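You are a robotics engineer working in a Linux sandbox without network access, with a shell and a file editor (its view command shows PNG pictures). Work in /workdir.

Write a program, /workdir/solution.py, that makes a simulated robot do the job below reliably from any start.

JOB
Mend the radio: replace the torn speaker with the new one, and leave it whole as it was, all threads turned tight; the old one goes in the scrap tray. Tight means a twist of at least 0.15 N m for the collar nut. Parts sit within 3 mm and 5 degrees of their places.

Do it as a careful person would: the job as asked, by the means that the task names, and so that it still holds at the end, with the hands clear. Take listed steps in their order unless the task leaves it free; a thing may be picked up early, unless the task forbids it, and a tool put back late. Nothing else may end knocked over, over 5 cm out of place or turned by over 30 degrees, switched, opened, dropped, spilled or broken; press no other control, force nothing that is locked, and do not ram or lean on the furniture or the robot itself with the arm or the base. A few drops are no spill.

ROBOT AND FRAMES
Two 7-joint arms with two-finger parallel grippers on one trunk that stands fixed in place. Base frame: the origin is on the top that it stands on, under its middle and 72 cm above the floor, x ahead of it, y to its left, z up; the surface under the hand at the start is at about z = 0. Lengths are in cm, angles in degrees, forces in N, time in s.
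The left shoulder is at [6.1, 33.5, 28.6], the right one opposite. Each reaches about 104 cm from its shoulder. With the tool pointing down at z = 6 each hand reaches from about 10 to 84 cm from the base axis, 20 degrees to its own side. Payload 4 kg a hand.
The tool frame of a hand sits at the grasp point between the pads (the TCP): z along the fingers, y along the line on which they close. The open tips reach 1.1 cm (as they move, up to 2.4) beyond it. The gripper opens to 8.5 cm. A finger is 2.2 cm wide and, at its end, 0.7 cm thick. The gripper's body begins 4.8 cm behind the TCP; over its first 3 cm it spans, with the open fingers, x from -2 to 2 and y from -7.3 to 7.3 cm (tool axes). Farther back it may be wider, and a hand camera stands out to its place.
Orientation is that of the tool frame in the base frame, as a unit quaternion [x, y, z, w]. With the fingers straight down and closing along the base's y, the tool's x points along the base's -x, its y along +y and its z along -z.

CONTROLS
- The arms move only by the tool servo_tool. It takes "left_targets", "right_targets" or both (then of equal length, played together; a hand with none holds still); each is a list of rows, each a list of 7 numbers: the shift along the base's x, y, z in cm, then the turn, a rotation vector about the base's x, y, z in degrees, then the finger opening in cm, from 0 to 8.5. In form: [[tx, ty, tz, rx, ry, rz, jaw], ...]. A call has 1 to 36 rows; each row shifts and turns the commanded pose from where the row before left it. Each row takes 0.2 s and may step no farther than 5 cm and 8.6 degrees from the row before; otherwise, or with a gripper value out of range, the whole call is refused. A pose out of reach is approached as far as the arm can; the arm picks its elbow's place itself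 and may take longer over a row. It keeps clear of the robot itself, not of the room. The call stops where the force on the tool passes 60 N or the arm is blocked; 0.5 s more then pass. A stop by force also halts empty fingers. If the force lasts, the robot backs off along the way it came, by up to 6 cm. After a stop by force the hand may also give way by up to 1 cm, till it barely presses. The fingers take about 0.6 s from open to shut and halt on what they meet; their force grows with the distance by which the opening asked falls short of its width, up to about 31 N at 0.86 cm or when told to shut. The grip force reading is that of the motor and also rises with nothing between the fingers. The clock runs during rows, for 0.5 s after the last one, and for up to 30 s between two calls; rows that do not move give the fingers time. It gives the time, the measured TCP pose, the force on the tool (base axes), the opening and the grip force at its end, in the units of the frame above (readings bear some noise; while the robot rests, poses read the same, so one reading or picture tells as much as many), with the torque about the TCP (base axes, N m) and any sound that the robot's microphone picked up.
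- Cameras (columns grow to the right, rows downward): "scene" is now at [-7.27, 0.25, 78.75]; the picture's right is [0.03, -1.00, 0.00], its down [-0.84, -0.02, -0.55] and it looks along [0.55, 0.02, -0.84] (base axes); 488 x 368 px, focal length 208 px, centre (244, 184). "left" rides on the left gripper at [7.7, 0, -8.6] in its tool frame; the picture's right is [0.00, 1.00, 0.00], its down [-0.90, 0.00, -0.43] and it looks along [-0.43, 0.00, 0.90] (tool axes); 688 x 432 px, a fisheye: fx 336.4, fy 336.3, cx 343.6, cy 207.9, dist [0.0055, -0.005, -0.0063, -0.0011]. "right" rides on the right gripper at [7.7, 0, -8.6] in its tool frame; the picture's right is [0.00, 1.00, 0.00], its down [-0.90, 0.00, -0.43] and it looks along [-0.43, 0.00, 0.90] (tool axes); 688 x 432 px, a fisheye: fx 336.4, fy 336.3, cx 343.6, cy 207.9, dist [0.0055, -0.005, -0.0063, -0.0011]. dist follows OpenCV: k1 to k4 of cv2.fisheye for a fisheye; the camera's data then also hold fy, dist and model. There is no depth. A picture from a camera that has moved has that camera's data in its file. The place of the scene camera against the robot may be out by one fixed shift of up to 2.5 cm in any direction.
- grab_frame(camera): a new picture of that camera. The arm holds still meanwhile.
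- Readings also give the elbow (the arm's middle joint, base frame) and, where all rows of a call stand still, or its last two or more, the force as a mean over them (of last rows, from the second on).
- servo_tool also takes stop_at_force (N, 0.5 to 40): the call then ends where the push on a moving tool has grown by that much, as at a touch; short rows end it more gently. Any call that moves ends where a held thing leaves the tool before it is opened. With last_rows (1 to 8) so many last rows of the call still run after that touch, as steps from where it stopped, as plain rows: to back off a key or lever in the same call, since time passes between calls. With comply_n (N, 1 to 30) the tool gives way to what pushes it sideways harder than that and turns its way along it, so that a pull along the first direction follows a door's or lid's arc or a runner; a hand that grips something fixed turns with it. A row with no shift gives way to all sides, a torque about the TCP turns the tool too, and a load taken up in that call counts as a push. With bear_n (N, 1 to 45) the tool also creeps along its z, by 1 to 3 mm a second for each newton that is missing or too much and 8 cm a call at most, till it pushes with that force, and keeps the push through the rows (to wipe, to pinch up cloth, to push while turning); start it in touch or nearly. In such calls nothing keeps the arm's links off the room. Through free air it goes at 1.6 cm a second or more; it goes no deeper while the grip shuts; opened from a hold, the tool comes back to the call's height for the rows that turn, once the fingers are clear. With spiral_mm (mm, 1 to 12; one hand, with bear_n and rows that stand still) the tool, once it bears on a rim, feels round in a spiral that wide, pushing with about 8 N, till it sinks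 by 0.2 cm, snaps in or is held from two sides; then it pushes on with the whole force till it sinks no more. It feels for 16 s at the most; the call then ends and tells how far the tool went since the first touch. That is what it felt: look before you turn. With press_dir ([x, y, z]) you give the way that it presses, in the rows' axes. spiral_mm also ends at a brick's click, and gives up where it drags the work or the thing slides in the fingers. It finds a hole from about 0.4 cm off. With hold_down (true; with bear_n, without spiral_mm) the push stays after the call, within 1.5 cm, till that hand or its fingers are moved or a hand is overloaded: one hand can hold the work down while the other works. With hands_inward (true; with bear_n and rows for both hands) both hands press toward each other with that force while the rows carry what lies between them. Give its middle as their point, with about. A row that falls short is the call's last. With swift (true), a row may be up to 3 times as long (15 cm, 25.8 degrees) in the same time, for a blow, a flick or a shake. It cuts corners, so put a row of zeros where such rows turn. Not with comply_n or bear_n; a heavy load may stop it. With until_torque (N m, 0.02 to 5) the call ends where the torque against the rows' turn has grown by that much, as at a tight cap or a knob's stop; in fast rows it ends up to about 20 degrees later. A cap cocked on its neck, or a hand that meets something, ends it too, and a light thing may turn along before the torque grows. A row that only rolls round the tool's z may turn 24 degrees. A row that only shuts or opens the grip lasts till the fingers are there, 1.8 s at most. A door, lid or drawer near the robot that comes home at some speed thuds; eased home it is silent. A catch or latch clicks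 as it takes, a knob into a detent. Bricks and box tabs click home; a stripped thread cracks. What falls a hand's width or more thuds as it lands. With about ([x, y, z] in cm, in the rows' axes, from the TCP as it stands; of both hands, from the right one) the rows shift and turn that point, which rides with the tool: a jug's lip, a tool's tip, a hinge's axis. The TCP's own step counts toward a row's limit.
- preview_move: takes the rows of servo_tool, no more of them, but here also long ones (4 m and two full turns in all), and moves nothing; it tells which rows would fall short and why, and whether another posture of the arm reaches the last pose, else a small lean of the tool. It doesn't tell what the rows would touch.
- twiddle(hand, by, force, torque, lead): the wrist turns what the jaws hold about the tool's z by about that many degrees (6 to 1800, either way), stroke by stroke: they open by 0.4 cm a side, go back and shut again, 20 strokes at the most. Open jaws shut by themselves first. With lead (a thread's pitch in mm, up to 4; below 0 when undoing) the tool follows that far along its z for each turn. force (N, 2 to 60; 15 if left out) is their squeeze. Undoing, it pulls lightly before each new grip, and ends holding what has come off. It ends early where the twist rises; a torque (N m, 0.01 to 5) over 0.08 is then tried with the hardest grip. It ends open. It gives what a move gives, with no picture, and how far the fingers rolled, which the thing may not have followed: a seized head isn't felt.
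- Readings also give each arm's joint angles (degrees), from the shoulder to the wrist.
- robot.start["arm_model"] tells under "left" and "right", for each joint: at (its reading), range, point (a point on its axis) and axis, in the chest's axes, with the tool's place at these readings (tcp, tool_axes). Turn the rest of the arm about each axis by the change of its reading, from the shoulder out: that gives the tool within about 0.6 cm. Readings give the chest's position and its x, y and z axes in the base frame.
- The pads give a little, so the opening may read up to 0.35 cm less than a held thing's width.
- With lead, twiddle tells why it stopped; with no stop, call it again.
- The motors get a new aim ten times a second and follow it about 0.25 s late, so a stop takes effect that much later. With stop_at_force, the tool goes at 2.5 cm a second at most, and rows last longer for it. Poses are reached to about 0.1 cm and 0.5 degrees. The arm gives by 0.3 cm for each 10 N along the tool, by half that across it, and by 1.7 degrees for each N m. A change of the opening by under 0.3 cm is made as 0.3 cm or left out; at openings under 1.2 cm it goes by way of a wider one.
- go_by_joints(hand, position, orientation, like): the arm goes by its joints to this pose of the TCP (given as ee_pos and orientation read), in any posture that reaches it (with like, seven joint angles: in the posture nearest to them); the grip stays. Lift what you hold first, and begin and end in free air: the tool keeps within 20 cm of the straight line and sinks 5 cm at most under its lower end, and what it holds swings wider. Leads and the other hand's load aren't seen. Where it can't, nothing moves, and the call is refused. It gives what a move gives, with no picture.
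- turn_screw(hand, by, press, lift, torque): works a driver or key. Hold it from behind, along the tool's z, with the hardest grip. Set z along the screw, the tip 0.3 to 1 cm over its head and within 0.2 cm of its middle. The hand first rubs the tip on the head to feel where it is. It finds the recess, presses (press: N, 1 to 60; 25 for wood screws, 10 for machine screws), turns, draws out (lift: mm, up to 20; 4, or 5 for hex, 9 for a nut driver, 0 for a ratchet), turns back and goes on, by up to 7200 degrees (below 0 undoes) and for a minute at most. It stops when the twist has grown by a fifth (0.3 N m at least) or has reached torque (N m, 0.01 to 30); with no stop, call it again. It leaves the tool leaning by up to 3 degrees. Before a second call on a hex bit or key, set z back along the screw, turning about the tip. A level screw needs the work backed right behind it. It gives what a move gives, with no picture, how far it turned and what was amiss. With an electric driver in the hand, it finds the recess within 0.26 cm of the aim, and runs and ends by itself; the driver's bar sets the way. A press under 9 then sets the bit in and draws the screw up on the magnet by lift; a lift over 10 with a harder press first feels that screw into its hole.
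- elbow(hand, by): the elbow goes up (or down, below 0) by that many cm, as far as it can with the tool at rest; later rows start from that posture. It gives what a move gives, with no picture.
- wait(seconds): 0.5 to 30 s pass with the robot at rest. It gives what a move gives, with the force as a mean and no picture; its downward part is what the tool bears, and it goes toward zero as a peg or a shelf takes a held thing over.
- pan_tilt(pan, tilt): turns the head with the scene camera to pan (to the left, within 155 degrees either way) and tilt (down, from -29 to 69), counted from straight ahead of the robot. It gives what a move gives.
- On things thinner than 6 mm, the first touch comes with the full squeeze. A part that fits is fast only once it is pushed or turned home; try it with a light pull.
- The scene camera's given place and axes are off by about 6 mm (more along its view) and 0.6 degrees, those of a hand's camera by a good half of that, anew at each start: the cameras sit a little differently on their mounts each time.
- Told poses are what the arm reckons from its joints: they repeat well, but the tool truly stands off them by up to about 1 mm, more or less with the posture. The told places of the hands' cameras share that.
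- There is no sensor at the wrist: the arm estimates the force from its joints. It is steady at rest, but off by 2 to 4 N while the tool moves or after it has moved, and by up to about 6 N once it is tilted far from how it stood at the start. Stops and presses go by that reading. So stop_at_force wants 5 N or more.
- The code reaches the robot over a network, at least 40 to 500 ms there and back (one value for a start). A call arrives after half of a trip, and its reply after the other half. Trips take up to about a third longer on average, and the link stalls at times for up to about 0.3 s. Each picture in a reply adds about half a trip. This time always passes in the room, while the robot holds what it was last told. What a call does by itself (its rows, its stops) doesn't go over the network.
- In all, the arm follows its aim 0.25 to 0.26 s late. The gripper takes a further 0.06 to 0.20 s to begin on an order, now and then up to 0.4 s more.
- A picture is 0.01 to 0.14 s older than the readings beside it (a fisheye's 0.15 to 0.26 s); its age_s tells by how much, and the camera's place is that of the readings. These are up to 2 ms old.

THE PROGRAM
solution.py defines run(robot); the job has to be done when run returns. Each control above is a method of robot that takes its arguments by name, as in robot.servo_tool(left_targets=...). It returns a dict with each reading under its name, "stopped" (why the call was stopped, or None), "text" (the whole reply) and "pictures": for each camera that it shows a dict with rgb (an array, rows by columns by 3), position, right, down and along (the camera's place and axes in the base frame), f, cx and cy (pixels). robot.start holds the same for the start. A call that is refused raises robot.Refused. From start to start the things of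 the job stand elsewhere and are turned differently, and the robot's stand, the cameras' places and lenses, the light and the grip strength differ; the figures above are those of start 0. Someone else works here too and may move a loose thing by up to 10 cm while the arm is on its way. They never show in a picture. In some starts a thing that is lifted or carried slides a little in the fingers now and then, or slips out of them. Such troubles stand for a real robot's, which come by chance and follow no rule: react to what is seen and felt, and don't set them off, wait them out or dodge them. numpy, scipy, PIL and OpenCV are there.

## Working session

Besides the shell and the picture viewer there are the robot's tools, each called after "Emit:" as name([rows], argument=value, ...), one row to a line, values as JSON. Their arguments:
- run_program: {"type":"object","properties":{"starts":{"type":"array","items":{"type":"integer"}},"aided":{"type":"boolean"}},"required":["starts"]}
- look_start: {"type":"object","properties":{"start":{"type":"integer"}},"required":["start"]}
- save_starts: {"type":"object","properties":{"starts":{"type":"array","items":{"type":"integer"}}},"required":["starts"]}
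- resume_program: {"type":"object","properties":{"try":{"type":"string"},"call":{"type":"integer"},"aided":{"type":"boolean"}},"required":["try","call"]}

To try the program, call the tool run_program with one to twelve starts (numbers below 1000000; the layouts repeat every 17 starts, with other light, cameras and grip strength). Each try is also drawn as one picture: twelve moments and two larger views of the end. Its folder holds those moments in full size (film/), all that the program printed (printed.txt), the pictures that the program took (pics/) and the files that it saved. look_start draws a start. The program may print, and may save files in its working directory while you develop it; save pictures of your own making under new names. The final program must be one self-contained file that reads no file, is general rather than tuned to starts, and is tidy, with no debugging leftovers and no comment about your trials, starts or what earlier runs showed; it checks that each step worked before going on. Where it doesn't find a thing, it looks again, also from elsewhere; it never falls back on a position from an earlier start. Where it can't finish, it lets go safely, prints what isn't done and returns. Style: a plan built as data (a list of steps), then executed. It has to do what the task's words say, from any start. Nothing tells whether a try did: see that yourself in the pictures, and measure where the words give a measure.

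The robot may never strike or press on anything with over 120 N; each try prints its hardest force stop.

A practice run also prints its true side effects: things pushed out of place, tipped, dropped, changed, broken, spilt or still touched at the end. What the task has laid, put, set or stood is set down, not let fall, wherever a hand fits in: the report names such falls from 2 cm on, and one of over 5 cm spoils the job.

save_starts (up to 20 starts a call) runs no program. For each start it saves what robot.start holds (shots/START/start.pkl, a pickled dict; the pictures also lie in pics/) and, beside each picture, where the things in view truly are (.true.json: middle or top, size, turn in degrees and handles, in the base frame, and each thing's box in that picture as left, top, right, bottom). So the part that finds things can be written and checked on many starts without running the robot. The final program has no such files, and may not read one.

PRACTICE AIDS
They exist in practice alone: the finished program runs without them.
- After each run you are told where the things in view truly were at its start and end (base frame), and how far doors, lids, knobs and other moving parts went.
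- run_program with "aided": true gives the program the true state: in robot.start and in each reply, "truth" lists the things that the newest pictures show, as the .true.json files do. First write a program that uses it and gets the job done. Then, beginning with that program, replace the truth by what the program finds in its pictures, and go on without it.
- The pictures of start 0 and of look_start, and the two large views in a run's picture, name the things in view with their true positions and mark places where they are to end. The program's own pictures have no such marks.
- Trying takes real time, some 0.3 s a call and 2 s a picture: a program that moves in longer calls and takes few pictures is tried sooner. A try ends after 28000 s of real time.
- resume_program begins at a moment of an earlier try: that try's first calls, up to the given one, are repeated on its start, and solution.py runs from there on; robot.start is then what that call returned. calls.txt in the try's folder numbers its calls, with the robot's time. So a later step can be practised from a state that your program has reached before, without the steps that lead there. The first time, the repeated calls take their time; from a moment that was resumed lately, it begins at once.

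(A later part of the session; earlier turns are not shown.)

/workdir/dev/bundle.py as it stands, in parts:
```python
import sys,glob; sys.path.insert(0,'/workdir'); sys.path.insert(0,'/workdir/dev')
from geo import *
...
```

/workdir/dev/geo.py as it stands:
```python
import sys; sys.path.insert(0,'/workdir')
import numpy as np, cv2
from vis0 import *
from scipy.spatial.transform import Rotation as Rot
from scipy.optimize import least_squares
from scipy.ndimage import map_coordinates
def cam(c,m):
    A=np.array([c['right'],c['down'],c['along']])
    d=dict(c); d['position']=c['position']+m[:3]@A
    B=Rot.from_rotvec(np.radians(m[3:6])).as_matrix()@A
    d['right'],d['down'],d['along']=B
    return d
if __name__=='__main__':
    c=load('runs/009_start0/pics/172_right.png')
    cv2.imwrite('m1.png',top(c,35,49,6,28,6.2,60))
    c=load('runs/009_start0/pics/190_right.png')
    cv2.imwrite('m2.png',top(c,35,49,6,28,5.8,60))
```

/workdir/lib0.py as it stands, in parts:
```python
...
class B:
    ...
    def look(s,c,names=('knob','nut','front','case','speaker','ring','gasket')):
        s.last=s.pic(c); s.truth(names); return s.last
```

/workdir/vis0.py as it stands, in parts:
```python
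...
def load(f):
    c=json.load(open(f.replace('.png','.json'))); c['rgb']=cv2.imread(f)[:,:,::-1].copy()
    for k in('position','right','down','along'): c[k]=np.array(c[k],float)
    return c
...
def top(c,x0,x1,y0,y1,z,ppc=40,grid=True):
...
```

```bash
cd /workdir && cat > dev/parts.py <<'E'
import sys,glob; sys.path.insert(0,'/workdir'); sys.path.insert(0,'/workdir/dev')
from geo import *
M={'right':np.array([-0.053,0.033,-0.463,0.067,0.037,0.22]),'left':np.array([0.094,-0.122,-0.674,0.027,0.322,-0.025])}
def C(f): return cam(load(f),M['left' if 'left' in f else 'right'])
def tile(f,x,y,z,h,rs):
    ppc=330/(2*h); im=top(C('runs/'+f),x-h,x+h,y-h,y+h,z,ppc,False); im=cv2.resize(im,(330,330))
    for r in rs:
        for a in np.radians(np.arange(0,360,15)): cv2.circle(im,(int(165+r*ppc*np.cos(a)),int(165+r*ppc*np.sin(a))),1,(0,255,0),-1)
    cv2.putText(im,f[-13:-4]+f' z{z} {rs}',(2,12),0,0.4,(255,255,0),1); return im
if __name__=='__main__':
    T=[tile('004_start0/pics/036_right.png',30,0.05,3.1,2,(0.88,1.13)),tile('016_start0/pics/032_right.png',39.45,11.5,9.5,2,(0.88,1.13)),
    tile('008_start0/pics/118_right.png',30.05,8.05,2.4,2,(0.5,1.28)),tile('004_start0/pics/051_right.png',39.55,11.4,7.4,2,(0.5,1.28)),
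    tile('010_start0/pics/215_right.png',50,1,2.2,4,(2.1,2.9)),tile('009_start0/pics/190_right.png',42.1,21.05,5.6,4,(2.1,2.9)),
    tile('010_start0/pics/217_right.png',42.1,21.05,5.1,4,(2.25,2.5)),tile('002_start0/pics/024_left.png',40.8,31.85,4.1,4,(2.25,2.5)),
    tile('010_start0/pics/234_left.png',42.1,21.05,3.2,4,(1.4,1.7)),tile('010_start0/pics/232_right.png',46.5,-13,4.0,7,(2.5,)),
    tile('009_start0/pics/190_right.png',42.1,17.05,5.8,11,(5.3,9)),tile('009_start0/pics/188_right.png',28.5,22.2,2.0,11,(5.3,9))]
    cv2.imwrite('m1.png',np.vstack([np.hstack(T[i:i+4]) for i in(0,4,8)]))
E
python3 dev/parts.py
```

```text
(no output)
```

View /workdir/m1.png

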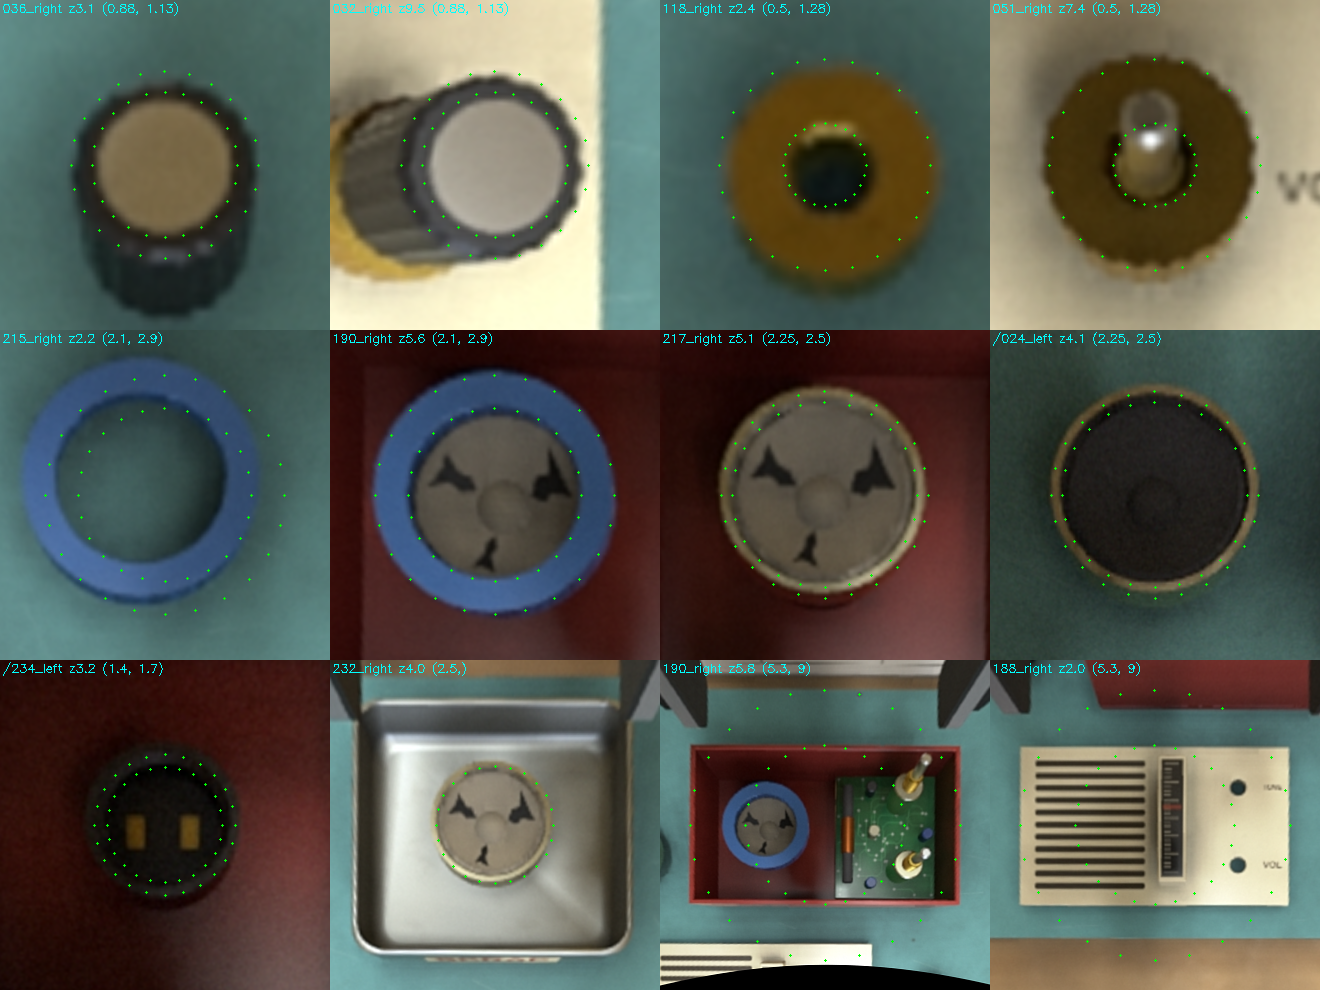

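```bash
cd /workdir && mkdir -p src && cat > src/a_vision.py <<'E'
"""Mend the radio: take it apart, swap the torn speaker for the new one, and put it together again.

Lengths are in cm, angles in degrees. A pose is [x, y, z, yaw, pitch, roll] of the middle of a thing's top face.
"""
from dataclasses import dataclass

import cv2
import numpy as np
from scipy.optimize import least_squares
from scipy.spatial.transform import Rotation

X, Y, Z, YAW, PITCH, ROLL = range(6)
UP = np.array([0.0, 0.0, 1.0])


def turn(yaw, pitch=0.0, roll=0.0):
    return Rotation.from_euler("ZYX", [yaw, pitch, roll], degrees=True)


def wrap(angle, period=360.0):
    return (angle + period / 2) % period - period / 2


def point_of(pose, local):
    return pose[:3] + turn(*pose[3:]).apply(local)


# ---------------------------------------------------------------- what the things look like

def line(start, end, z=0.0, wall=0.0, count=8):
    """Edge points as rows [place, normal, height of the wall below]; the normal points to the right of the way."""
    start, end = np.array(start, float), np.array(end, float)
    places = start + np.outer((np.arange(count) + 0.5) / count, end - start)
    dx, dy = (end - start) / np.linalg.norm(end - start)
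    return np.c_[places, np.tile([z, dy, -dx, 0.0, wall], (count, 1))]


def box(x0, x1, y0, y1, z=0.0, wall=0.0, step=1.0, hollow=False):
    corners = [(x0, y0), (x1, y0), (x1, y1), (x0, y1)][::-1 if hollow else 1]
    sides = zip(corners, corners[1:] + corners[:1])
    return np.vstack([line(a, b, z, wall, max(1, int(np.hypot(*np.subtract(a, b)) / step))) for a, b in sides])


def circle(radius, z=0.0, wall=0.0, count=32, hollow=False):
    angles = np.arange(count) * 2 * np.pi / count
    outward = np.c_[np.cos(angles), np.sin(angles), np.zeros(count)]
    return np.c_[radius * outward + z * UP, -outward if hollow else outward, np.full(count, wall)]


@dataclass
class Look:
    """Edges across which a mix of the log colours falls by at least `contrast`."""
    mix: tuple
    contrast: float
    outline: np.ndarray
    grid: float
    detail: np.ndarray = None
    round: bool = True


GRILLE = [box(0.07 + 0.82 * i - 0.2, 0.07 + 0.82 * i + 0.2, 0.63, 7.98, step=1.2, hollow=True) for i in range(-5, 6)]
DIAL = box(-3.7, 3.7, -1.88, -0.52, z=1.4, step=0.7, hollow=True)
PLATE = box(-5.3, 5.3, -9, 9, step=1.2)
FRONT = Look((1, 0, 0), 0.2, PLATE, 0.9, np.vstack([PLATE, DIAL, *GRILLE]), round=False)
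CASE = Look((1, -1, 0), 0.35, box(-5.3, 5.3, -9, 9, wall=4.6, step=1.2), 0.9,
            box(-5.3, 5.3, -9, 9, wall=4.6, step=0.4), round=False)
TRAY = Look((1, -1, 0), 0.12, box(-5.5, 5.5, -6, 6, wall=1.5, step=1.2), 0.9, round=False)
KNOB = Look((0, -1, 0), 0.25, np.vstack([circle(1.1, wall=1.9), circle(0.82, hollow=True)]), 0.2)
NUT = Look((1, 0, -1), 0.25, circle(1.29, wall=1.2, count=40), 0.25)
RING = Look((-0.3, -0.7, 1), 0.12, np.vstack([circle(2.9, wall=1.0), circle(2.1, wall=0.5, hollow=True)]), 0.3)
NEW_SPEAKER = Look((-0.5, -0.5, 0), 0.2, circle(2.3, count=48), 0.25)
TORN_SPEAKER = Look((1, -1, 0), 0.15, circle(2.5, count=48), 0.3)


# ---------------------------------------------------------------- finding things in pictures

class View:
    """A hand camera's picture; `mount` is the shift and turn by which that camera sits off its told place."""

    FINGER_ROW = 258

    def __init__(self, picture, mount):
        self.picture = picture
        self.colours = cv2.GaussianBlur(np.log(np.asarray(picture["rgb"], np.float32) + 20), (0, 0), 0.7)
        self.remount(mount)

    def remount(self, mount):
        told = np.array([self.picture[axis] for axis in ("right", "down", "along")], float)
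        self.eye = np.array(self.picture["position"], float) + mount[:3] @ told
        self.axes = Rotation.from_rotvec(mount[3:], degrees=True).as_matrix() @ told

    def project(self, points):
        lens = self.picture
        x, y, z = np.moveaxis((points - self.eye) @ self.axes.T, -1, 0)
        radius = np.hypot(x, y) + 1e-9
        angle = np.arctan2(radius, z)
        scale = angle * np.polyval([*lens["dist"][::-1], 1], angle ** 2) / radius
        return np.stack([lens["cx"] + lens["f"] * x * scale, lens["cy"] + lens["fy"] * y * scale], -1)

    def shows(self, points):
        """Whether the points lie in the part of the picture that the fingers leave free."""
        u, v = np.moveaxis(self.project(points), -1, 0)
        return (abs(u - self.picture["cx"]) < 290) & (v > 8) & (v < self.FINGER_ROW)

    def sample(self, mix, pixels):
        pixels = pixels.astype(np.float32)
        layer = self.colours @ np.array(mix, np.float32)
        return np.vstack([cv2.remap(layer, pixels[i:i + 30000], None, cv2.INTER_LINEAR, borderMode=cv2.BORDER_REPLICATE)
                          for i in range(0, len(pixels), 30000)])

    def edges(self, edges, places, rotation):
        """Edge points and normals in the base frame; a wall that faces the camera shows its foot as the outline."""
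        points = places + rotation.apply(edges[:, :3])
        normals = rotation.apply(edges[:, 3:6])
        facing = ((self.eye - points) * normals).sum(-1) > 0
        return points - (facing * edges[:, 6])[..., None] * rotation.apply(UP), normals

    def match(self, look, edges, pose, reach):
        """For each edge point: the nearest pixel on a fitting edge, the edge's normal there, and whether there is one."""
        rotation = turn(*pose[3:])
        points, normals = self.edges(edges, pose[:3], rotation)
        pixels = self.project(points)
        along = self.project(points + 0.01 * np.cross(rotation.apply(UP), normals)) - pixels
        across = along[:, ::-1] * [-1, 1] / np.linalg.norm(along, axis=1)[:, None]
        steps = np.arange(-reach - 2, reach + 2.01, 0.5)
        profile = self.sample(look.mix, pixels[:, None] + steps[:, None] * across[:, None])
        fall, steps = profile[:, :-6] - profile[:, 6:], steps[3:-3]
        best = 1 + np.argmax(fall[:, 1:-1] * (1 - 0.4 * (steps[1:-1] / reach) ** 2), axis=1)
        before, peak, after = (fall[np.arange(len(best)), best + k] for k in (-1, 0, 1))
        shift = steps[best] + 0.25 * np.clip((after - before) / (2 * peak - before - after + 1e-6), -1, 1)
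        return pixels + shift[:, None] * across, across, (peak > look.contrast) & (peak >= np.maximum(before, after))

    def misfit(self, edges, pose, matches):
        pixels, across, found = matches
        points, _ = self.edges(edges, pose[:3], turn(*pose[3:]))
        return ((self.project(points) - pixels) * across).sum(1)[found]


def fit(view, look, pose, free, rough=False):
    """Refine the `free` entries of a pose; also gives the share of the edges that are seen where they should be."""
    pose, free = np.array(pose, float), list(free)
    detail = look.outline if look.detail is None else look.detail
    pixels_per_cm = view.picture["f"] / np.linalg.norm(pose[:3] - view.eye)
    reach = int(max(3, (1.3 if rough else 0.5) * look.grid * pixels_per_cm))
    for edges, reach in [(look.outline, reach), (look.outline, reach // 2 + 1), (detail, 3), (detail, 2)]:
        matches = view.match(look, edges, pose, reach)
        if matches[2].sum() < 8:
            return pose, 0.0

        def misfit(values):
            pose[free] = values
            return view.misfit(edges, pose, matches)

        pose[free] = least_squares(misfit, pose[free], loss="cauchy", f_scale=reach / 3, max_nfev=12).x
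    return pose, float((abs(view.misfit(detail, pose, view.match(look, detail, pose, 2))) < 1.2).sum() / len(detail))


def detect(view, look, guess, radius, yaws=(0,), free=None, keep=4):
    """Fit the look at its likeliest places within `radius` of the guess; gives (pose, share seen), the best first."""
    ticks = np.arange(-radius, radius + look.grid / 2, look.grid)
    places = guess[:3] + np.stack(np.meshgrid(ticks, ticks, [0.0]), -1).reshape(-1, 3)
    places = places[view.shows(places)]
    if not len(places):
        return []
    edges = look.outline[::2] if look.round else look.outline
    scores = []
    for yaw in yaws:
        points, normals = view.edges(edges, places[:, None], turn(guess[YAW] + yaw))
        inside, outside = (view.sample(look.mix, view.project(points + side * 0.8 * look.grid * normals))
                           for side in (-1, 1))
        scores.append(np.tanh((inside - outside) / (2 * look.contrast)).mean(1))
    scores, fits = np.array(scores), []
    for _ in range(keep):
        yaw, place = np.unravel_index(scores.argmax(), scores.shape)
        if scores[yaw, place] < 0.2:
            break
        start = [*places[place], guess[YAW] + yaws[yaw], 0, 0]
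        fits.append(fit(view, look, start, free or ([X, Y] if look.round else [X, Y, YAW]), rough=True))
        alike = abs(wrap(np.array(yaws) - yaws[yaw])) < 45
        scores[np.ix_(alike, np.linalg.norm(places - places[place], axis=1) < 5 * look.grid)] = 0
    return sorted(fits, key=lambda found: -found[1])


def calibrate(views, pose):
    """The camera's mount and the front's pose from pictures of the front, whose height is known."""
    own_poses = [fit(view, FRONT, pose, [X, Y, Z, YAW], rough=True) for view in views]
    matches = [view.match(FRONT, FRONT.detail, own, 2) for view, (own, _) in zip(views, own_poses)]
    pose = np.array(pose, float)

    def misfit(values):
        pose[[X, Y, YAW]] = values[6:]
        for view in views:
            view.remount(values[:6])
        pixels = np.concatenate([view.misfit(FRONT.detail, pose, found) for view, found in zip(views, matches)])
        return np.r_[pixels, np.tile(0.5 * values[3:6], 8)]

    start = least_squares(misfit, np.r_[np.zeros(6), pose[[X, Y, YAW]]], loss="soft_l1").x
    result = least_squares(misfit, start, loss="cauchy", f_scale=0.5)
    agree = min(share for _, share in own_poses) > 0.45 and np.median(abs(misfit(result.x))) < 0.6
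    return (result.x[:6], pose) if agree else None
E
cat > dev/t1.py <<'E'
import sys,glob,time; sys.path.insert(0,'/workdir'); sys.path.insert(0,'/workdir/src')
from a_vision import *
from vis0 import load
np.set_printoptions(precision=2,suppress=True,linewidth=200)
M={'right':np.array([-0.053,0.033,-0.463,0.067,0.037,0.22]),'left':np.array([0.094,-0.122,-0.674,0.027,0.322,-0.025])}
def V(f,m=None): 
    f=f if f.startswith('runs') else 'runs/%s_start0/pics/%s.png'%tuple(f.split('/'))
    return View(load(f),M['left' if 'left' in f else 'right'] if m is None else m)
def P(*a): return np.array(list(a)+[0]*(6-len(a)),float)
def show(tag,r,t): print(tag,' | '.join(f'{p[:4]} {s:.2f}' for p,s in r),f'{time.time()-t:.2f}s')
if __name__=='__main__':
    for s in (0,2,3,5,7,10):
        z=np.zeros(6); d=f'runs/016_start{s}/pics/'; L=sorted(glob.glob(d+'*_left.png'))[1:]; R=sorted(glob.glob(d+'*_right.png'))[1:]
        t=time.time(); r=detect(V(R[1],z),FRONT,P(40,15,5),22,range(0,360,10),[X,Y,Z,YAW]); show(f'{s} front',r,t)
        p=r[0][0].copy(); p[Z]=6.2
        t=time.time(); mr=calibrate([V(f,z) for f in R[2:]],p); ml=calibrate([V(f,z) for f in L[1:]],p); print('  cal',mr,ml,time.time()-t)
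        t=time.time(); show('  tray',detect(V(R[0],mr[0]),TRAY,P(40,-5,4),22,range(0,180,10)),t)
        t=time.time(); show('  new',detect(V(L[0],ml[0]),NEW_SPEAKER,P(42,30,4.1),22),t)
        t=time.time(); show('  knob',detect(V(R[5],mr[0]),KNOB,P(42,12,9.5),6),t)
        t=time.time(); show('  nut none',detect(V(R[1],mr[0]),NUT,P(42,12,2.4),15),t)
        t=time.time(); show('  ring none',detect(V(R[1],mr[0]),RING,P(42,12,2.2),15),t)
E
python3 dev/t1.py
```

```text
0 front [42.18 17.2   5.84 -0.43] 0.77 | [ 42.4   25.81   5.72 179.65] 0.60 | [ 42.14  17.2    5.91 179.7 ] 0.24 | [42.18 25.71  6.01 -0.59] 0.10 0.33s
  cal (array([-0.09,  0.05, -0.46,  0.01, -0.11,  0.34]), array([42.06, 17.1 ,  6.2 ,  0.05,  0.  ,  0.  ])) (array([ 0.14, -0.11, -0.68, -0.02,  0.42,  0.08]), array([42.02, 17.07,  6.2 , -0.07,  0.  ,  0.  ])) 0.3132014274597168
  tray [ 46.46 -12.87   4.   179.81] 0.53 | [ 46.47 -12.87   4.    -0.13] 0.47 | [42.02 13.72  4.    0.31] 0.34 | [42.17 13.23  4.   89.91] 0.34 0.16s
  new [40.8 31.8  4.1  0. ] 0.58 | [40.69  8.26  4.1   0.  ] 0.23 | [39.53  8.17  4.1   0.  ] 0.23 | [38.03 27.86  4.1   0.  ] 0.19 0.15s
  knob [39.47 11.49  9.5   0.  ] 0.69 | [44.65 11.5   9.5   0.  ] 0.67 | [44.04 14.95  9.5   0.  ] 0.00 | [42.87 10.79  9.5   0.  ] 0.00 0.05s
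  nut none [47.71 26.42  2.4   0.  ] 0.17 | [37.77 26.43  2.4   0.  ] 0.00 | [47.75  8.25  2.4   0.  ] 0.00 | [37.96  8.3   2.4   0.  ] 0.00 0.06s
  ring none  0.04s
2 front [41.44 17.34  6.1  -0.29] 0.82 | [ 41.43  17.34   6.14 179.73] 0.23 | [ 39.18  22.5    2.39 269.51] 0.20 | [39.11 22.44  2.65 89.66] 0.08 0.30s
  cal (array([-0.14,  0.42,  0.09,  0.16,  0.2 ,  0.06]), array([41.94, 17.08,  6.2 , -0.19,  0.  ,  0.  ])) (array([-0.08,  0.08, -0.12,  0.32,  0.01, -0.03]), array([41.98, 17.14,  6.2 , -0.23,  0.  ,  0.  ])) 0.3056011199951172
  tray [ 46.39 -12.88   4.   179.47] 0.50 | [42.16 13.73  4.    0.01] 0.39 | [ 46.39 -12.9    4.    -0.43] 0.34 | [42.22 13.24  4.   89.76] 0.26 0.16s
  new [49.02 34.32  4.1   0.  ] 0.65 | [39.32  8.49  4.1   0.  ] 0.23 | [40.72  8.44  4.1   0.  ] 0.15 | [45.25  7.96  4.1   0.  ] 0.00 0.10s
  knob [39.33 11.48  9.5   0.  ] 0.70 | [44.52 11.47  9.5   0.  ] 0.62 | [43.88 14.84  9.5   0.  ] 0.06 | [41.07 12.29  9.5   0.  ] 0.00 0.06s
  nut none [45.93 10.9   2.4   0.  ] 0.30 | [47.75 26.5   2.4   0.  ] 0.00 0.05s
  ring none  0.04s
3 front [42.31 17.01  6.46  0.26] 0.84 | [ 42.3   17.01   6.49 180.23] 0.27 | [ 40.08  22.06   2.86 270.16] 0.22 | [40.02 22.03  3.03 90.31] 0.10 0.28s
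  cal (array([ 0.04, -0.26,  0.02, -0.09,  0.29, -0.18]), array([42.02, 16.91,  6.2 ,  0.1 ,  0.  ,  0.  ])) (array([ 0.11, -0.09,  0.53,  0.2 ,  0.43,  0.21]), array([42.02, 16.85,  6.2 , -0.06,  0.  ,  0.  ])) 0.3141002655029297
  tray [ 46.56 -13.15   4.     0.59] 0.50 | [ 42.22  13.42   4.   180.07] 0.42 | [42.71 12.94  4.   90.28] 0.37 | [42.24 13.42  4.    0.17] 0.34 0.15s
  new [43.88 33.29  4.1   0.  ] 0.54 | [40.7   8.05  4.1   0.  ] 0.31 | [39.53  8.04  4.1   0.  ] 0.21 | [46.65  8.17  4.1   0.  ] 0.00 0.10s
  knob [44.66 11.31  9.5   0.  ] 0.64 | [39.44 11.3   9.5   0.  ] 0.62 | [39.59 17.98  9.5   0.  ] 0.14 | [42.82 10.86  9.5   0.  ] 0.00 0.06s
  nut none [47.79 26.24  2.4   0.  ] 0.20 | [38.02  8.08  2.4   0.  ] 0.20 | [38.01 26.25  2.4   0.  ] 0.00 | [48.07  8.1   2.4   0.  ] 0.00 0.06s
  ring none  0.04s
5 front [42.43 16.62  5.82  0.09] 0.83 | [ 42.41  16.64   5.87 180.17] 0.24 | [ 40.23  21.65   2.14 270.12] 0.20 | [40.12 21.59  2.41 90.06] 0.10 0.27s
  cal (array([ 0.19,  0.05, -0.51, -0.56, -0.17,  0.21]), array([42.04, 16.9 ,  6.2 ,  0.48,  0.  ,  0.  ])) (array([-0.08,  0.1 ,  0.1 ,  0.14, -0.02, -0.19]), array([42.05, 16.94,  6.2 ,  0.05,  0.  ,  0.  ])) 0.3045828342437744
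  tray [41.98 13.48  4.    0.43] 0.42 | [ 42.65  13.49   4.   180.36] 0.37 | [ 46.52 -13.12   4.     0.77] 0.34 | [42.46 12.98  4.   90.38] 0.29 0.17s
  new [53.14 16.91  4.1   0.  ] 0.62 | [52.06 18.16  4.1   0.  ] 0.35 | [40.97  8.06  4.1   0.  ] 0.19 | [45.52  7.95  4.1   0.  ] 0.15 0.11s
  knob [39.48 11.27  9.5   0.  ] 0.66 | [44.67 11.33  9.5   0.  ] 0.61 | [39.63 17.98  9.5   0.  ] 0.12 | [40.96 17.97  9.5   0.  ] 0.00 0.06s
  nut none [46.11 10.66  2.4   0.  ] 0.35 | [47.52 26.16  2.4   0.  ] 0.20 | [37.86 26.18  2.4   0.  ] 0.17 | [47.74  8.08  2.4   0.  ] 0.00 0.08s
  ring none  0.05s
7 front [42.41 16.48  5.56  0.2 ] 0.87 | [ 42.39  16.5    5.64 180.28] 0.26 | [ 40.21  21.5    1.85 270.16] 0.22 | [40.42 21.47  2.04 90.06] 0.17 0.30s
  cal (array([ 0.2 , -0.4 , -0.82,  0.62, -0.29, -1.06]), array([41.93, 16.9 ,  6.2 , -0.79,  0.  ,  0.  ])) (array([ 0.13,  0.  ,  0.51,  0.53, -0.26,  0.16]), array([41.83, 16.89,  6.2 , -0.2 ,  0.  ,  0.  ])) 0.3305950164794922
  tray [ 46.38 -13.02   4.    -1.07] 0.55 | [42.56 13.13  4.   89.4 ] 0.45 | [ 46.27 -13.04   4.   179.56] 0.39 | [42.43 13.63  4.   -0.23] 0.32 0.16s
  new [44.51 32.68  4.1   0.  ] 0.52 | [40.41  8.17  4.1   0.  ] 0.25 | [39.33  8.1   4.1   0.  ] 0.23 | [44.25 27.75  4.1   0.  ] 0.00 0.12s
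  knob [39.23 11.37  9.5   0.  ] 0.70 | [44.42 11.27  9.5   0.  ] 0.53 | [38.74 18.01  9.5   0.  ] 0.17 | [42.86 16.96  9.5   0.  ] 0.00 0.06s
  nut none [46.19 10.67  2.4   0.  ] 0.30 | [37.93  8.26  2.4   0.  ] 0.25 | [47.96 26.28  2.4   0.  ] 0.23 | [47.67  8.16  2.4   0.  ] 0.00 0.09s
  ring none  0.05s
10 front [42.07 17.07  6.22 -0.42] 0.78 | [ 42.31  25.63   6.03 179.67] 0.61 | [ 42.05  17.07   6.3  179.61] 0.21 | [42.12 25.56  6.28 -0.56] 0.07 0.33s
  cal (array([-0.09,  0.19, -0.04, -0.49, -0.17, -0.12]), array([42.09, 17.08,  6.2 , -0.44,  0.  ,  0.  ])) (array([-0.13, -0.41,  0.05, -0.2 , -0.1 , -0.16]), array([41.99, 17.05,  6.2 ,  0.1 ,  0.  ,  0.  ])) 0.3146977424621582
  tray [ 46.52 -12.96   4.   179.58] 0.61 | [ 46.52 -12.96   4.    -0.47] 0.58 | [42.44 13.21  4.   89.48] 0.37 | [42.32 13.72  4.   -0.34] 0.32 0.19s
  new [50.95 30.49  4.1   0.  ] 0.73 | [45.86  8.2   4.1   0.  ] 0.23 | [40.73  8.33  4.1   0.  ] 0.19 | [46.49  8.36  4.1   0.  ] 0.17 0.15s
  knob [39.45 11.48  9.5   0.  ] 0.62 | [44.64 11.46  9.5   0.  ] 0.59 | [44.09 14.85  9.5   0.  ] 0.00 0.06s
  nut none [46.01 10.81  2.4   0.  ] 0.30 | [47.71 26.41  2.4   0.  ] 0.25 | [37.83  8.3   2.4   0.  ] 0.00 | [38.  26.5  2.4  0. ] 0.00 0.08s
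  ring none  0.06s
```

```bash
cd /workdir && cat > dev/draw.py <<'E'
from t1 import *
def tile(v,look,pose,tag='',size=330):
    e=look.outline if look.detail is None else look.detail
    pts,_=v.edges(e,pose[:3],turn(*pose[3:])); uv=v.project(pts); m=v.match(look,e,pose,2)
    ok=m[2]&(abs(((uv-m[0])*m[1]).sum(1))<1.2)
    c=(uv.min(0)+uv.max(0))/2; h=np.ptp(uv,axis=0).max()*0.75; k=size/(2*h)
    A=np.array([[-k,0,size/2+k*c[0]],[0,-k,size/2+k*c[1]]])
    im=cv2.warpAffine(np.ascontiguousarray(v.picture['rgb'][:,:,::-1]),A,(size,size),flags=cv2.INTER_CUBIC)
    for p,o in zip(uv,ok): cv2.circle(im,tuple(int(x) for x in np.round(A@[*p,1])),1,(0,255,0) if o else (255,0,255),-1)
    cv2.putText(im,f'{tag} {ok.mean():.2f}',(2,12),0,0.45,(255,255,0),1); return im
def sheet(T,out='m1.png',cols=4):
    while len(T)%cols: T.append(np.zeros_like(T[0]))
    cv2.imwrite(out,np.vstack([np.hstack(T[i:i+cols]) for i in range(0,len(T),cols)]))
if __name__=='__main__':
    T=[]
    for s in (0,2,5,10):
        z=np.zeros(6); d=f'runs/016_start{s}/pics/'; L=sorted(glob.glob(d+'*_left.png'))[1:]; R=sorted(glob.glob(d+'*_right.png'))[1:]
        r=detect(V(R[1],z),FRONT,P(40,15,5),22,range(0,360,10),[X,Y,Z,YAW]);p=r[0][0].copy(); p[Z]=6.2
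        mr=calibrate([V(f,z) for f in R[2:]],p)[0]; ml=calibrate([V(f,z) for f in L[1:]],p)[0]
        v=V(R[0],mr); T.append(tile(v,TRAY,detect(v,TRAY,P(46,-13,4),3,[0])[0][0],s))
        v=V(L[0],ml); T.append(tile(v,NEW_SPEAKER,detect(v,NEW_SPEAKER,P(42,30,4.1),22)[0][0]))
        v=V(R[5],mr); T.append(tile(v,KNOB,detect(v,KNOB,P(42,12,9.5),6)[0][0]))
        v=V(R[2],mr); T.append(tile(v,FRONT,detect(v,FRONT,p,3)[0][0]))
    sheet(T)
E
python3 dev/draw.py
```

```text
(no output)
```

View /workdir/m1.png

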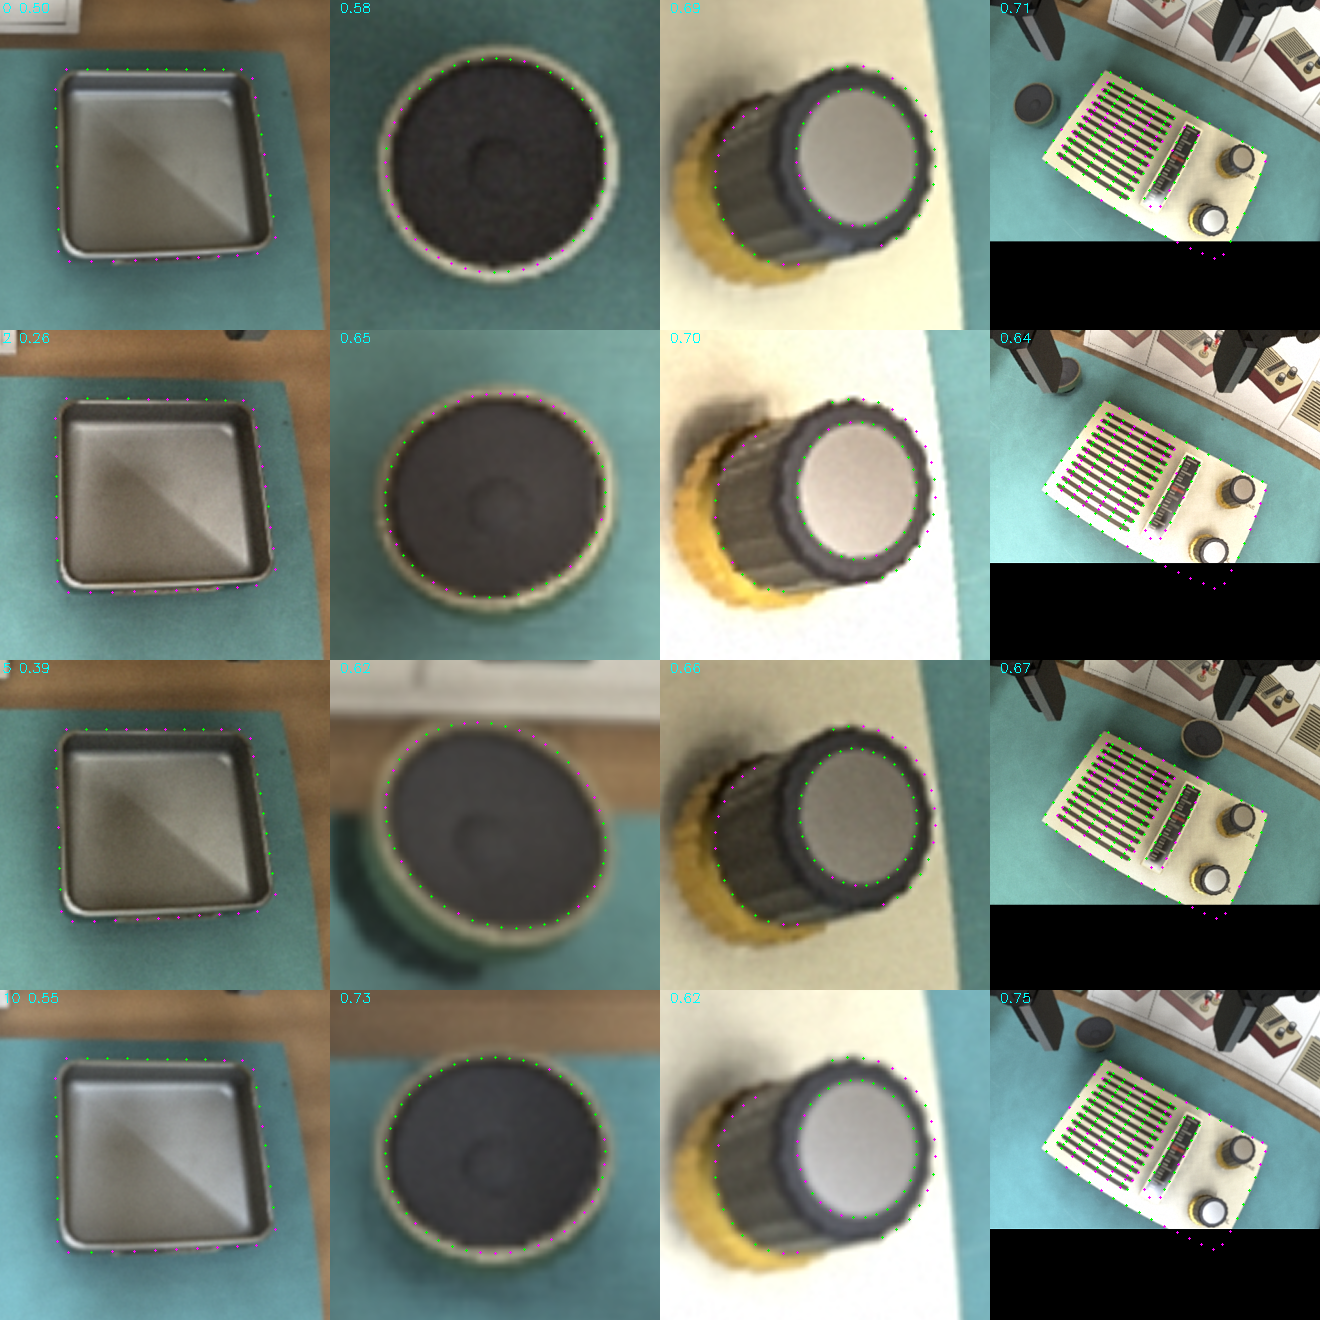

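```bash
cd /workdir && python3 - <<'E'
s=open('src/a_vision.py').read()
a=s.index("def fit(view"); b=s.index("def detect(")
s=s[:a]+'''def fit(view, look, pose, free, rough=False):
    """Refine the `free` entries of a pose; also gives the share of the edges that are seen where they should be."""
    pose, free, blur = np.array(pose, float), list(free), 0.0
    pixels_per_cm = view.picture["f"] / np.linalg.norm(pose[:3] - view.eye)
    reach = int(max(4, (1.3 if rough else 0.5) * look.grid * pixels_per_cm))
    for edges, reach in [(look.outline, reach), (look.outline, reach // 2 + 1), (look.edges, 3), (look.edges, 3)]:
        matches = view.match(look, edges, pose, reach)
        if matches[2].sum() < 8:
            return pose, 0.0

        def misfit(values):
            pose[free] = values[1:]
            return np.r_[view.misfit(edges, pose, matches) - values[0], values[0]]

        result = least_squares(misfit, [blur, *pose[free]], loss="cauchy", f_scale=reach / 4, max_nfev=12)
        blur, pose[free] = np.clip(result.x[0], -2, 2), result.x[1:]
    groups = [group for group in (look.outline, look.detail) if len(group)]
    errors = [view.misfit(group, pose, view.match(look, group, pose, 4)) - blur for group in groups]
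    return pose, min((abs(error) < 1.3).sum() / len(group) for error, group in zip(errors, groups))


'''+s[b:]
a=s.index("@dataclass"); b=s.index("# ---------------------------------------------------------------- finding")
s=s[:a]+'''class Look:
    """Edges across which a mix of the log colours falls by at least `contrast`, sought on a grid that wide."""

    def __init__(self, mix, contrast, grid, outline, detail=(), angular=False):
        self.mix, self.contrast, self.grid, self.angular = mix, contrast, grid, angular
        self.outline = np.vstack(outline)
        self.detail = np.vstack([np.empty((0, 7)), *detail])
        self.edges = np.vstack([self.outline, self.detail])


GRILLE = [box(0.82 * i - 0.13, 0.82 * i + 0.27, 0.63, 7.98, step=1.2, hollow=True) for i in range(-5, 6)]
DIAL = box(-3.7, 3.7, -1.88, -0.52, z=1.4, step=0.7, hollow=True)
FRONT = Look((1, 0, 0), 0.15, 0.9, [box(-5.3, 5.3, -9, 9, step=0.8)], [DIAL, *GRILLE], angular=True)
CASE = Look((1, -1, 0), 0.3, 0.9, [box(-5.3, 5.3, -9, 9, wall=4.6, step=0.6)], angular=True)
TRAY = Look((1, -1, 0), 0.08, 0.9, [box(-5.45, 5.45, -5.95, 5.95)], angular=True)
KNOB = Look((0, -1, 0), 0.2, 0.2, [circle(1.09, wall=1.9), circle(0.83, hollow=True)])
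NUT = Look((1, 0, -1), 0.2, 0.25, [circle(1.29, wall=1.2, count=40)])
RING = Look((-0.3, -0.7, 1), 0.1, 0.3, [circle(2.9, wall=1.0), circle(2.1, wall=0.5, hollow=True)])
NEW_SPEAKER = Look((-0.5, -0.5, 0), 0.15, 0.25, [circle(2.27, count=48)])
TORN_SPEAKER = Look((1, -1, 0), 0.12, 0.3, [circle(2.5, count=48)])


'''+s[b:]
s=s.replace("look.outline[::2] if look.round else look.outline","look.outline[::2]").replace("([X, Y] if look.round else [X, Y, YAW])","([X, Y, YAW] if look.angular else [X, Y])")
s=s.replace("FRONT.detail, own, 2","FRONT.edges, own, 3").replace("view.misfit(FRONT.detail","view.misfit(FRONT.edges").replace("from dataclasses import dataclass\n\n","")
s=s.replace("np.float32) + 20)","np.float32) + 30)")
s=s.replace("view.misfit(FRONT.edges, pose, found) for","view.misfit(FRONT.edges, pose, found) - values[9] for").replace("pose[[X, Y, YAW]] = values[6:]","pose[[X, Y, YAW]] = values[6:9]").replace("pose[[X, Y, YAW]]], loss=\"soft_l1\"","pose[[X, Y, YAW]], 0.0], loss=\"soft_l1\"")
open('src/a_vision.py','w').write(s)
s=open('dev/draw.py').read()
s=s.replace("e=look.outline if look.detail is None else look.detail","e=look.edges").replace("v.match(look,e,pose,2)","v.match(look,e,pose,4)").replace("ok=m[2]&(abs(((uv-m[0])*m[1]).sum(1))<1.2)","r=((uv-m[0])*m[1]).sum(1); ok=m[2]&(abs(r-np.median(r[m[2]] if m[2].any() else 0))<1.3)")
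open('dev/draw.py','w').write(s)
E
python3 dev/t1.py | cut -c1-190 | head -21
cat > dev/t2.py <<'E'
from draw import *
T=[]
def go(f,look,g,rad,tag='',**k):
    v=V(f); t=time.time(); r=detect(v,look,P(*g),rad,**k); show(f+' '+tag,r[:3],t); 
    if r: T.append(tile(v,look,r[0][0],f,260))
go('004/036_right',KNOB,(30,0,3.1),10); go('009/188_right',KNOB,(30,0,3.1),12); go('010/232_right',KNOB,(36,0,3.1),12)
go('008/118_right',NUT,(30,8,2.4),12); go('010/215_right',NUT,(42,1,2.4),12,'white'); go('004/051_right',NUT,(39.5,11,7.4),2,'on plate')
go('008/129_right',NUT,(44.5,11,7.5),2,'on plate')
go('010/215_right',RING,(50,1,2.2),12); go('009/190_right',RING,(42,21,5.6),10); go('010/217_right',TORN_SPEAKER,(42,21,5.1),10)
go('010/232_right',TORN_SPEAKER,(46,-13,4.5),10); go('010/253_left',NEW_SPEAKER,(42,21,5.1),5)
go('009/190_right',CASE,(42,17,5.8),12,yaws=range(-40,41,10)); go('009/194_right',CASE,(42,17,5.8),12,yaws=range(-40,41,10)); go('010/234_left',CASE,(42,17,5.8),12,yaws=range(-40,41,10));go('010/217_right',CASE,(42,17,5.8),12,yaws=range(-40,41,10))
go('009/188_right',FRONT,(28,22,2.0),12,yaws=range(0,360,10),free=[X,Y,Z,YAW]); go('004/051_right',FRONT,(42,17,6.2),3); go('008/129_right',FRONT,(42,17,6.2),5); go('009/172_right',FRONT,(42,17,6.2),3)
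sheet(T,cols=5)
E
python3 dev/t2.py
```

```text
0 front [42.18 17.19  5.79 -0.41] 0.93 | [ 42.39  25.78   5.77 179.6 ] 0.19 | [ 42.15  17.2    5.88 179.73] 0.08 | [39.27 12.91  4.18 89.77] 0.01 0.32s
  cal (array([-0.11,  0.03, -0.47,  0.07, -0.24,  0.73]), array([42.08, 17.09,  6.2 ,  0.45,  0.  ,  0.  ])) (array([ 0.16, -0.13, -0.69,  0.05,  0.51, -0.01]), array([42.01, 17.06,  6.2 , -
  tray [ 46.51 -12.79   4.    -0.11] 0.62 | [ 46.5  -12.79   4.   180.22] 0.60 | [42.18 13.43  4.    0.56] 0.00 | [ 46.33 -12.01   4.    90.84] 0.00 0.14s
  new [40.87 31.75  4.1   0.  ] 0.98 | [40.92  8.13  4.1   0.  ] 0.33 | [39.46  8.15  4.1   0.  ] 0.31 | [37.94 27.94  4.1   0.  ] 0.17 0.19s
  knob [39.51 11.47  9.5   0.  ] 0.81 | [44.71 11.52  9.5   0.  ] 0.67 | [44.05 14.91  9.5   0.  ] 0.12 | [41.18 12.4   9.5   0.  ] 0.00 0.08s
  nut none [37.88 26.39  2.4   0.  ] 0.33 | [47.77  8.4   2.4   0.  ] 0.30 | [38.06  8.22  2.4   0.  ] 0.23 | [47.67 26.46  2.4   0.  ] 0.17 0.11s
  ring none  0.05s
2 front [41.45 17.34  6.05 -0.25] 0.95 | [ 41.4   17.34   6.26 179.74] 0.12 | [41.34  6.52  6.23 -0.36] 0.05 | [39.16 22.46  2.55 89.6 ] 0.01 0.33s
  cal (array([-0.11,  0.39,  0.08,  0.26,  0.3 ,  0.04]), array([41.94, 17.08,  6.2 , -0.24,  0.  ,  0.  ])) (array([-0.09,  0.08, -0.12,  0.32,  0.01, -0.02]), array([41.98, 17.14,  6.2 , -
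  tray [ 46.45 -12.9    4.     0.  ] 0.62 | [ 46.39 -12.89   4.   179.68] 0.52 | [42.43 13.38  4.   -0.1 ] 0.00 | [ 46.24 -12.09   4.    89.87] 0.00 0.16s
  new [48.99 34.33  4.1   0.  ] 0.88 | [40.57  8.54  4.1   0.  ] 0.33 | [45.45  8.33  4.1   0.  ] 0.27 | [39.38  8.49  4.1   0.  ] 0.27 0.18s
  knob [39.31 11.5   9.5   0.  ] 0.91 | [44.49 11.48  9.5   0.  ] 0.77 | [44.01 14.9   9.5   0.  ] 0.09 | [41.06 12.3   9.5   0.  ] 0.00 0.13s
  nut none [47.84 26.71  2.4   0.  ] 0.00 | [46.24 10.75  2.4   0.  ] 0.00 | [56.  -1.5  2.4  0. ] 0.00 | [56.14  4.    2.4   0.  ] 0.00 0.12s
  ring none  0.09s
3 front [42.32 17.01  6.43  0.25] 0.91 | [ 40.09  22.08   2.79 270.22] 0.18 | [ 42.3   17.01   6.47 180.29] 0.11 | [41.56  6.79 10.33  0.53] 0.00 0.41s
  cal (array([ 0.04, -0.25,  0.02, -0.1 ,  0.28, -0.24]), array([42.02, 16.91,  6.2 ,  0.03,  0.  ,  0.  ])) (array([ 0.11, -0.11,  0.52,  0.25,  0.44,  0.21]), array([42.02, 16.85,  6.2 , -
  tray [ 46.64 -13.09   4.     0.18] 0.69 | [ 46.65 -13.18   4.   179.92] 0.64 | [42.52 12.16  4.   90.01] 0.43 | [42.49 13.13  4.   -0.17] 0.00 0.19s
  new [43.88 33.35  4.1   0.  ] 0.98 | [40.66  8.07  4.1   0.  ] 0.33 | [39.55  8.02  4.1   0.  ] 0.29 | [46.4   8.12  4.1   0.  ] 0.25 0.21s
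  knob [39.42 11.31  9.5   0.  ] 0.78 | [44.63 11.32  9.5   0.  ] 0.77 | [39.59 17.97  9.5   0.  ] 0.20 | [42.86 11.03  9.5   0.  ] 0.16 0.12s
  nut none [47.85  8.16  2.4   0.  ] 0.35 | [47.78 26.25  2.4   0.  ] 0.30 | [38.03 26.19  2.4   0.  ] 0.23 | [38.12  8.24  2.4   0.  ] 0.00 0.13s
  ring none  0.08s
004/036_right  [29.97  0.06  3.1   0.  ] 0.92 0.07s
009/188_right  [35.91 -0.84  3.1   0.  ] 0.81 | [29.96  0.12  3.1   0.  ] 0.72 0.09s
010/232_right  [36.04 -0.83  3.1   0.  ] 0.91 | [ 46.63 -11.51   3.1    0.  ] 0.25 | [42.65 -7.92  3.1   0.  ] 0.19 0.11s
008/118_right  [29.97  7.97  2.4   0.  ] 0.47 | [36.51 -1.36  2.4   0.  ] 0.00 | [30.26 -0.29  2.4   0.  ] 0.00 0.06s
010/215_right white [41.98  1.15  2.4   0.  ] 0.00 | [44.94 13.    2.4   0.  ] 0.00 | [47.19  9.97  2.4   0.  ] 0.00 0.05s
004/051_right on plate [39.61 11.49  7.4   0.  ] 0.47 | [37.57  9.53  7.4   0.  ] 0.15 0.04s
008/129_right on plate [45.75 11.75  7.5   0.  ] 0.00 0.00s
010/215_right  [50.47  1.59  2.2   0.  ] 0.84 0.04s
009/190_right  [42.21 21.1   5.6   0.  ] 0.81 | [38.64 24.51  5.6   0.  ] 0.00 | [45.9 24.5  5.6  0. ] 0.00 0.06s
010/217_right  [40.54 31.33  5.1   0.  ] 0.58 | [45.68 24.84  5.1   0.  ] 0.19 | [38.78 24.13  5.1   0.  ] 0.00 0.07s
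010/232_right  [49.16 -9.53  4.5   0.  ] 0.21 | [ 46.5 -12.8   4.5   0. ] 0.00 | [ 43.2  -16.22   4.5    0.  ] 0.00 0.05s
010/253_left  [39.77 24.2   5.1   0.  ] 0.12 | [39.74 16.27  5.1   0.  ] 0.00 | [39.68 21.93  5.1   0.  ] 0.00 0.06s
009/190_right  [42.16 17.08  5.8  -0.28] 0.77 | [42.14 11.59  5.8  -0.45] 0.34 | [42.3  24.12  5.8  -1.07] 0.32 0.12s
009/194_right  [42.24 17.07  5.8  -0.34] 0.71 | [42.19 10.48  5.8  -0.33] 0.19 | [32.48 19.01  5.8  -5.53] 0.00 0.09s
010/234_left  [42.24 17.12  5.8  -0.23] 0.80 | [42.28 26.04  5.8  -0.35] 0.40 | [42.24 12.67  5.8  -0.  ] 0.36 0.13s
010/217_right  [42.2  17.17  5.8  -0.45] 0.71 | [42.17 12.83  5.8  -0.3 ] 0.34 | [42.26 24.71  5.8  -0.57] 0.33 0.11s
009/188_right  [28.51 22.28  1.88 -0.16] 0.89 | [30.99 18.29  4.37 88.6 ] 0.10 | [ 28.5   22.27   1.85 179.94] 0.09 0.18s
004/051_right  [42.23 17.12  6.2  -0.49] 0.66 0.04s
008/129_right  [42.26 16.88  6.2   0.37] 0.39 0.03s
009/172_right  [42.02 17.16  6.2  -0.57] 0.89 0.03s
```

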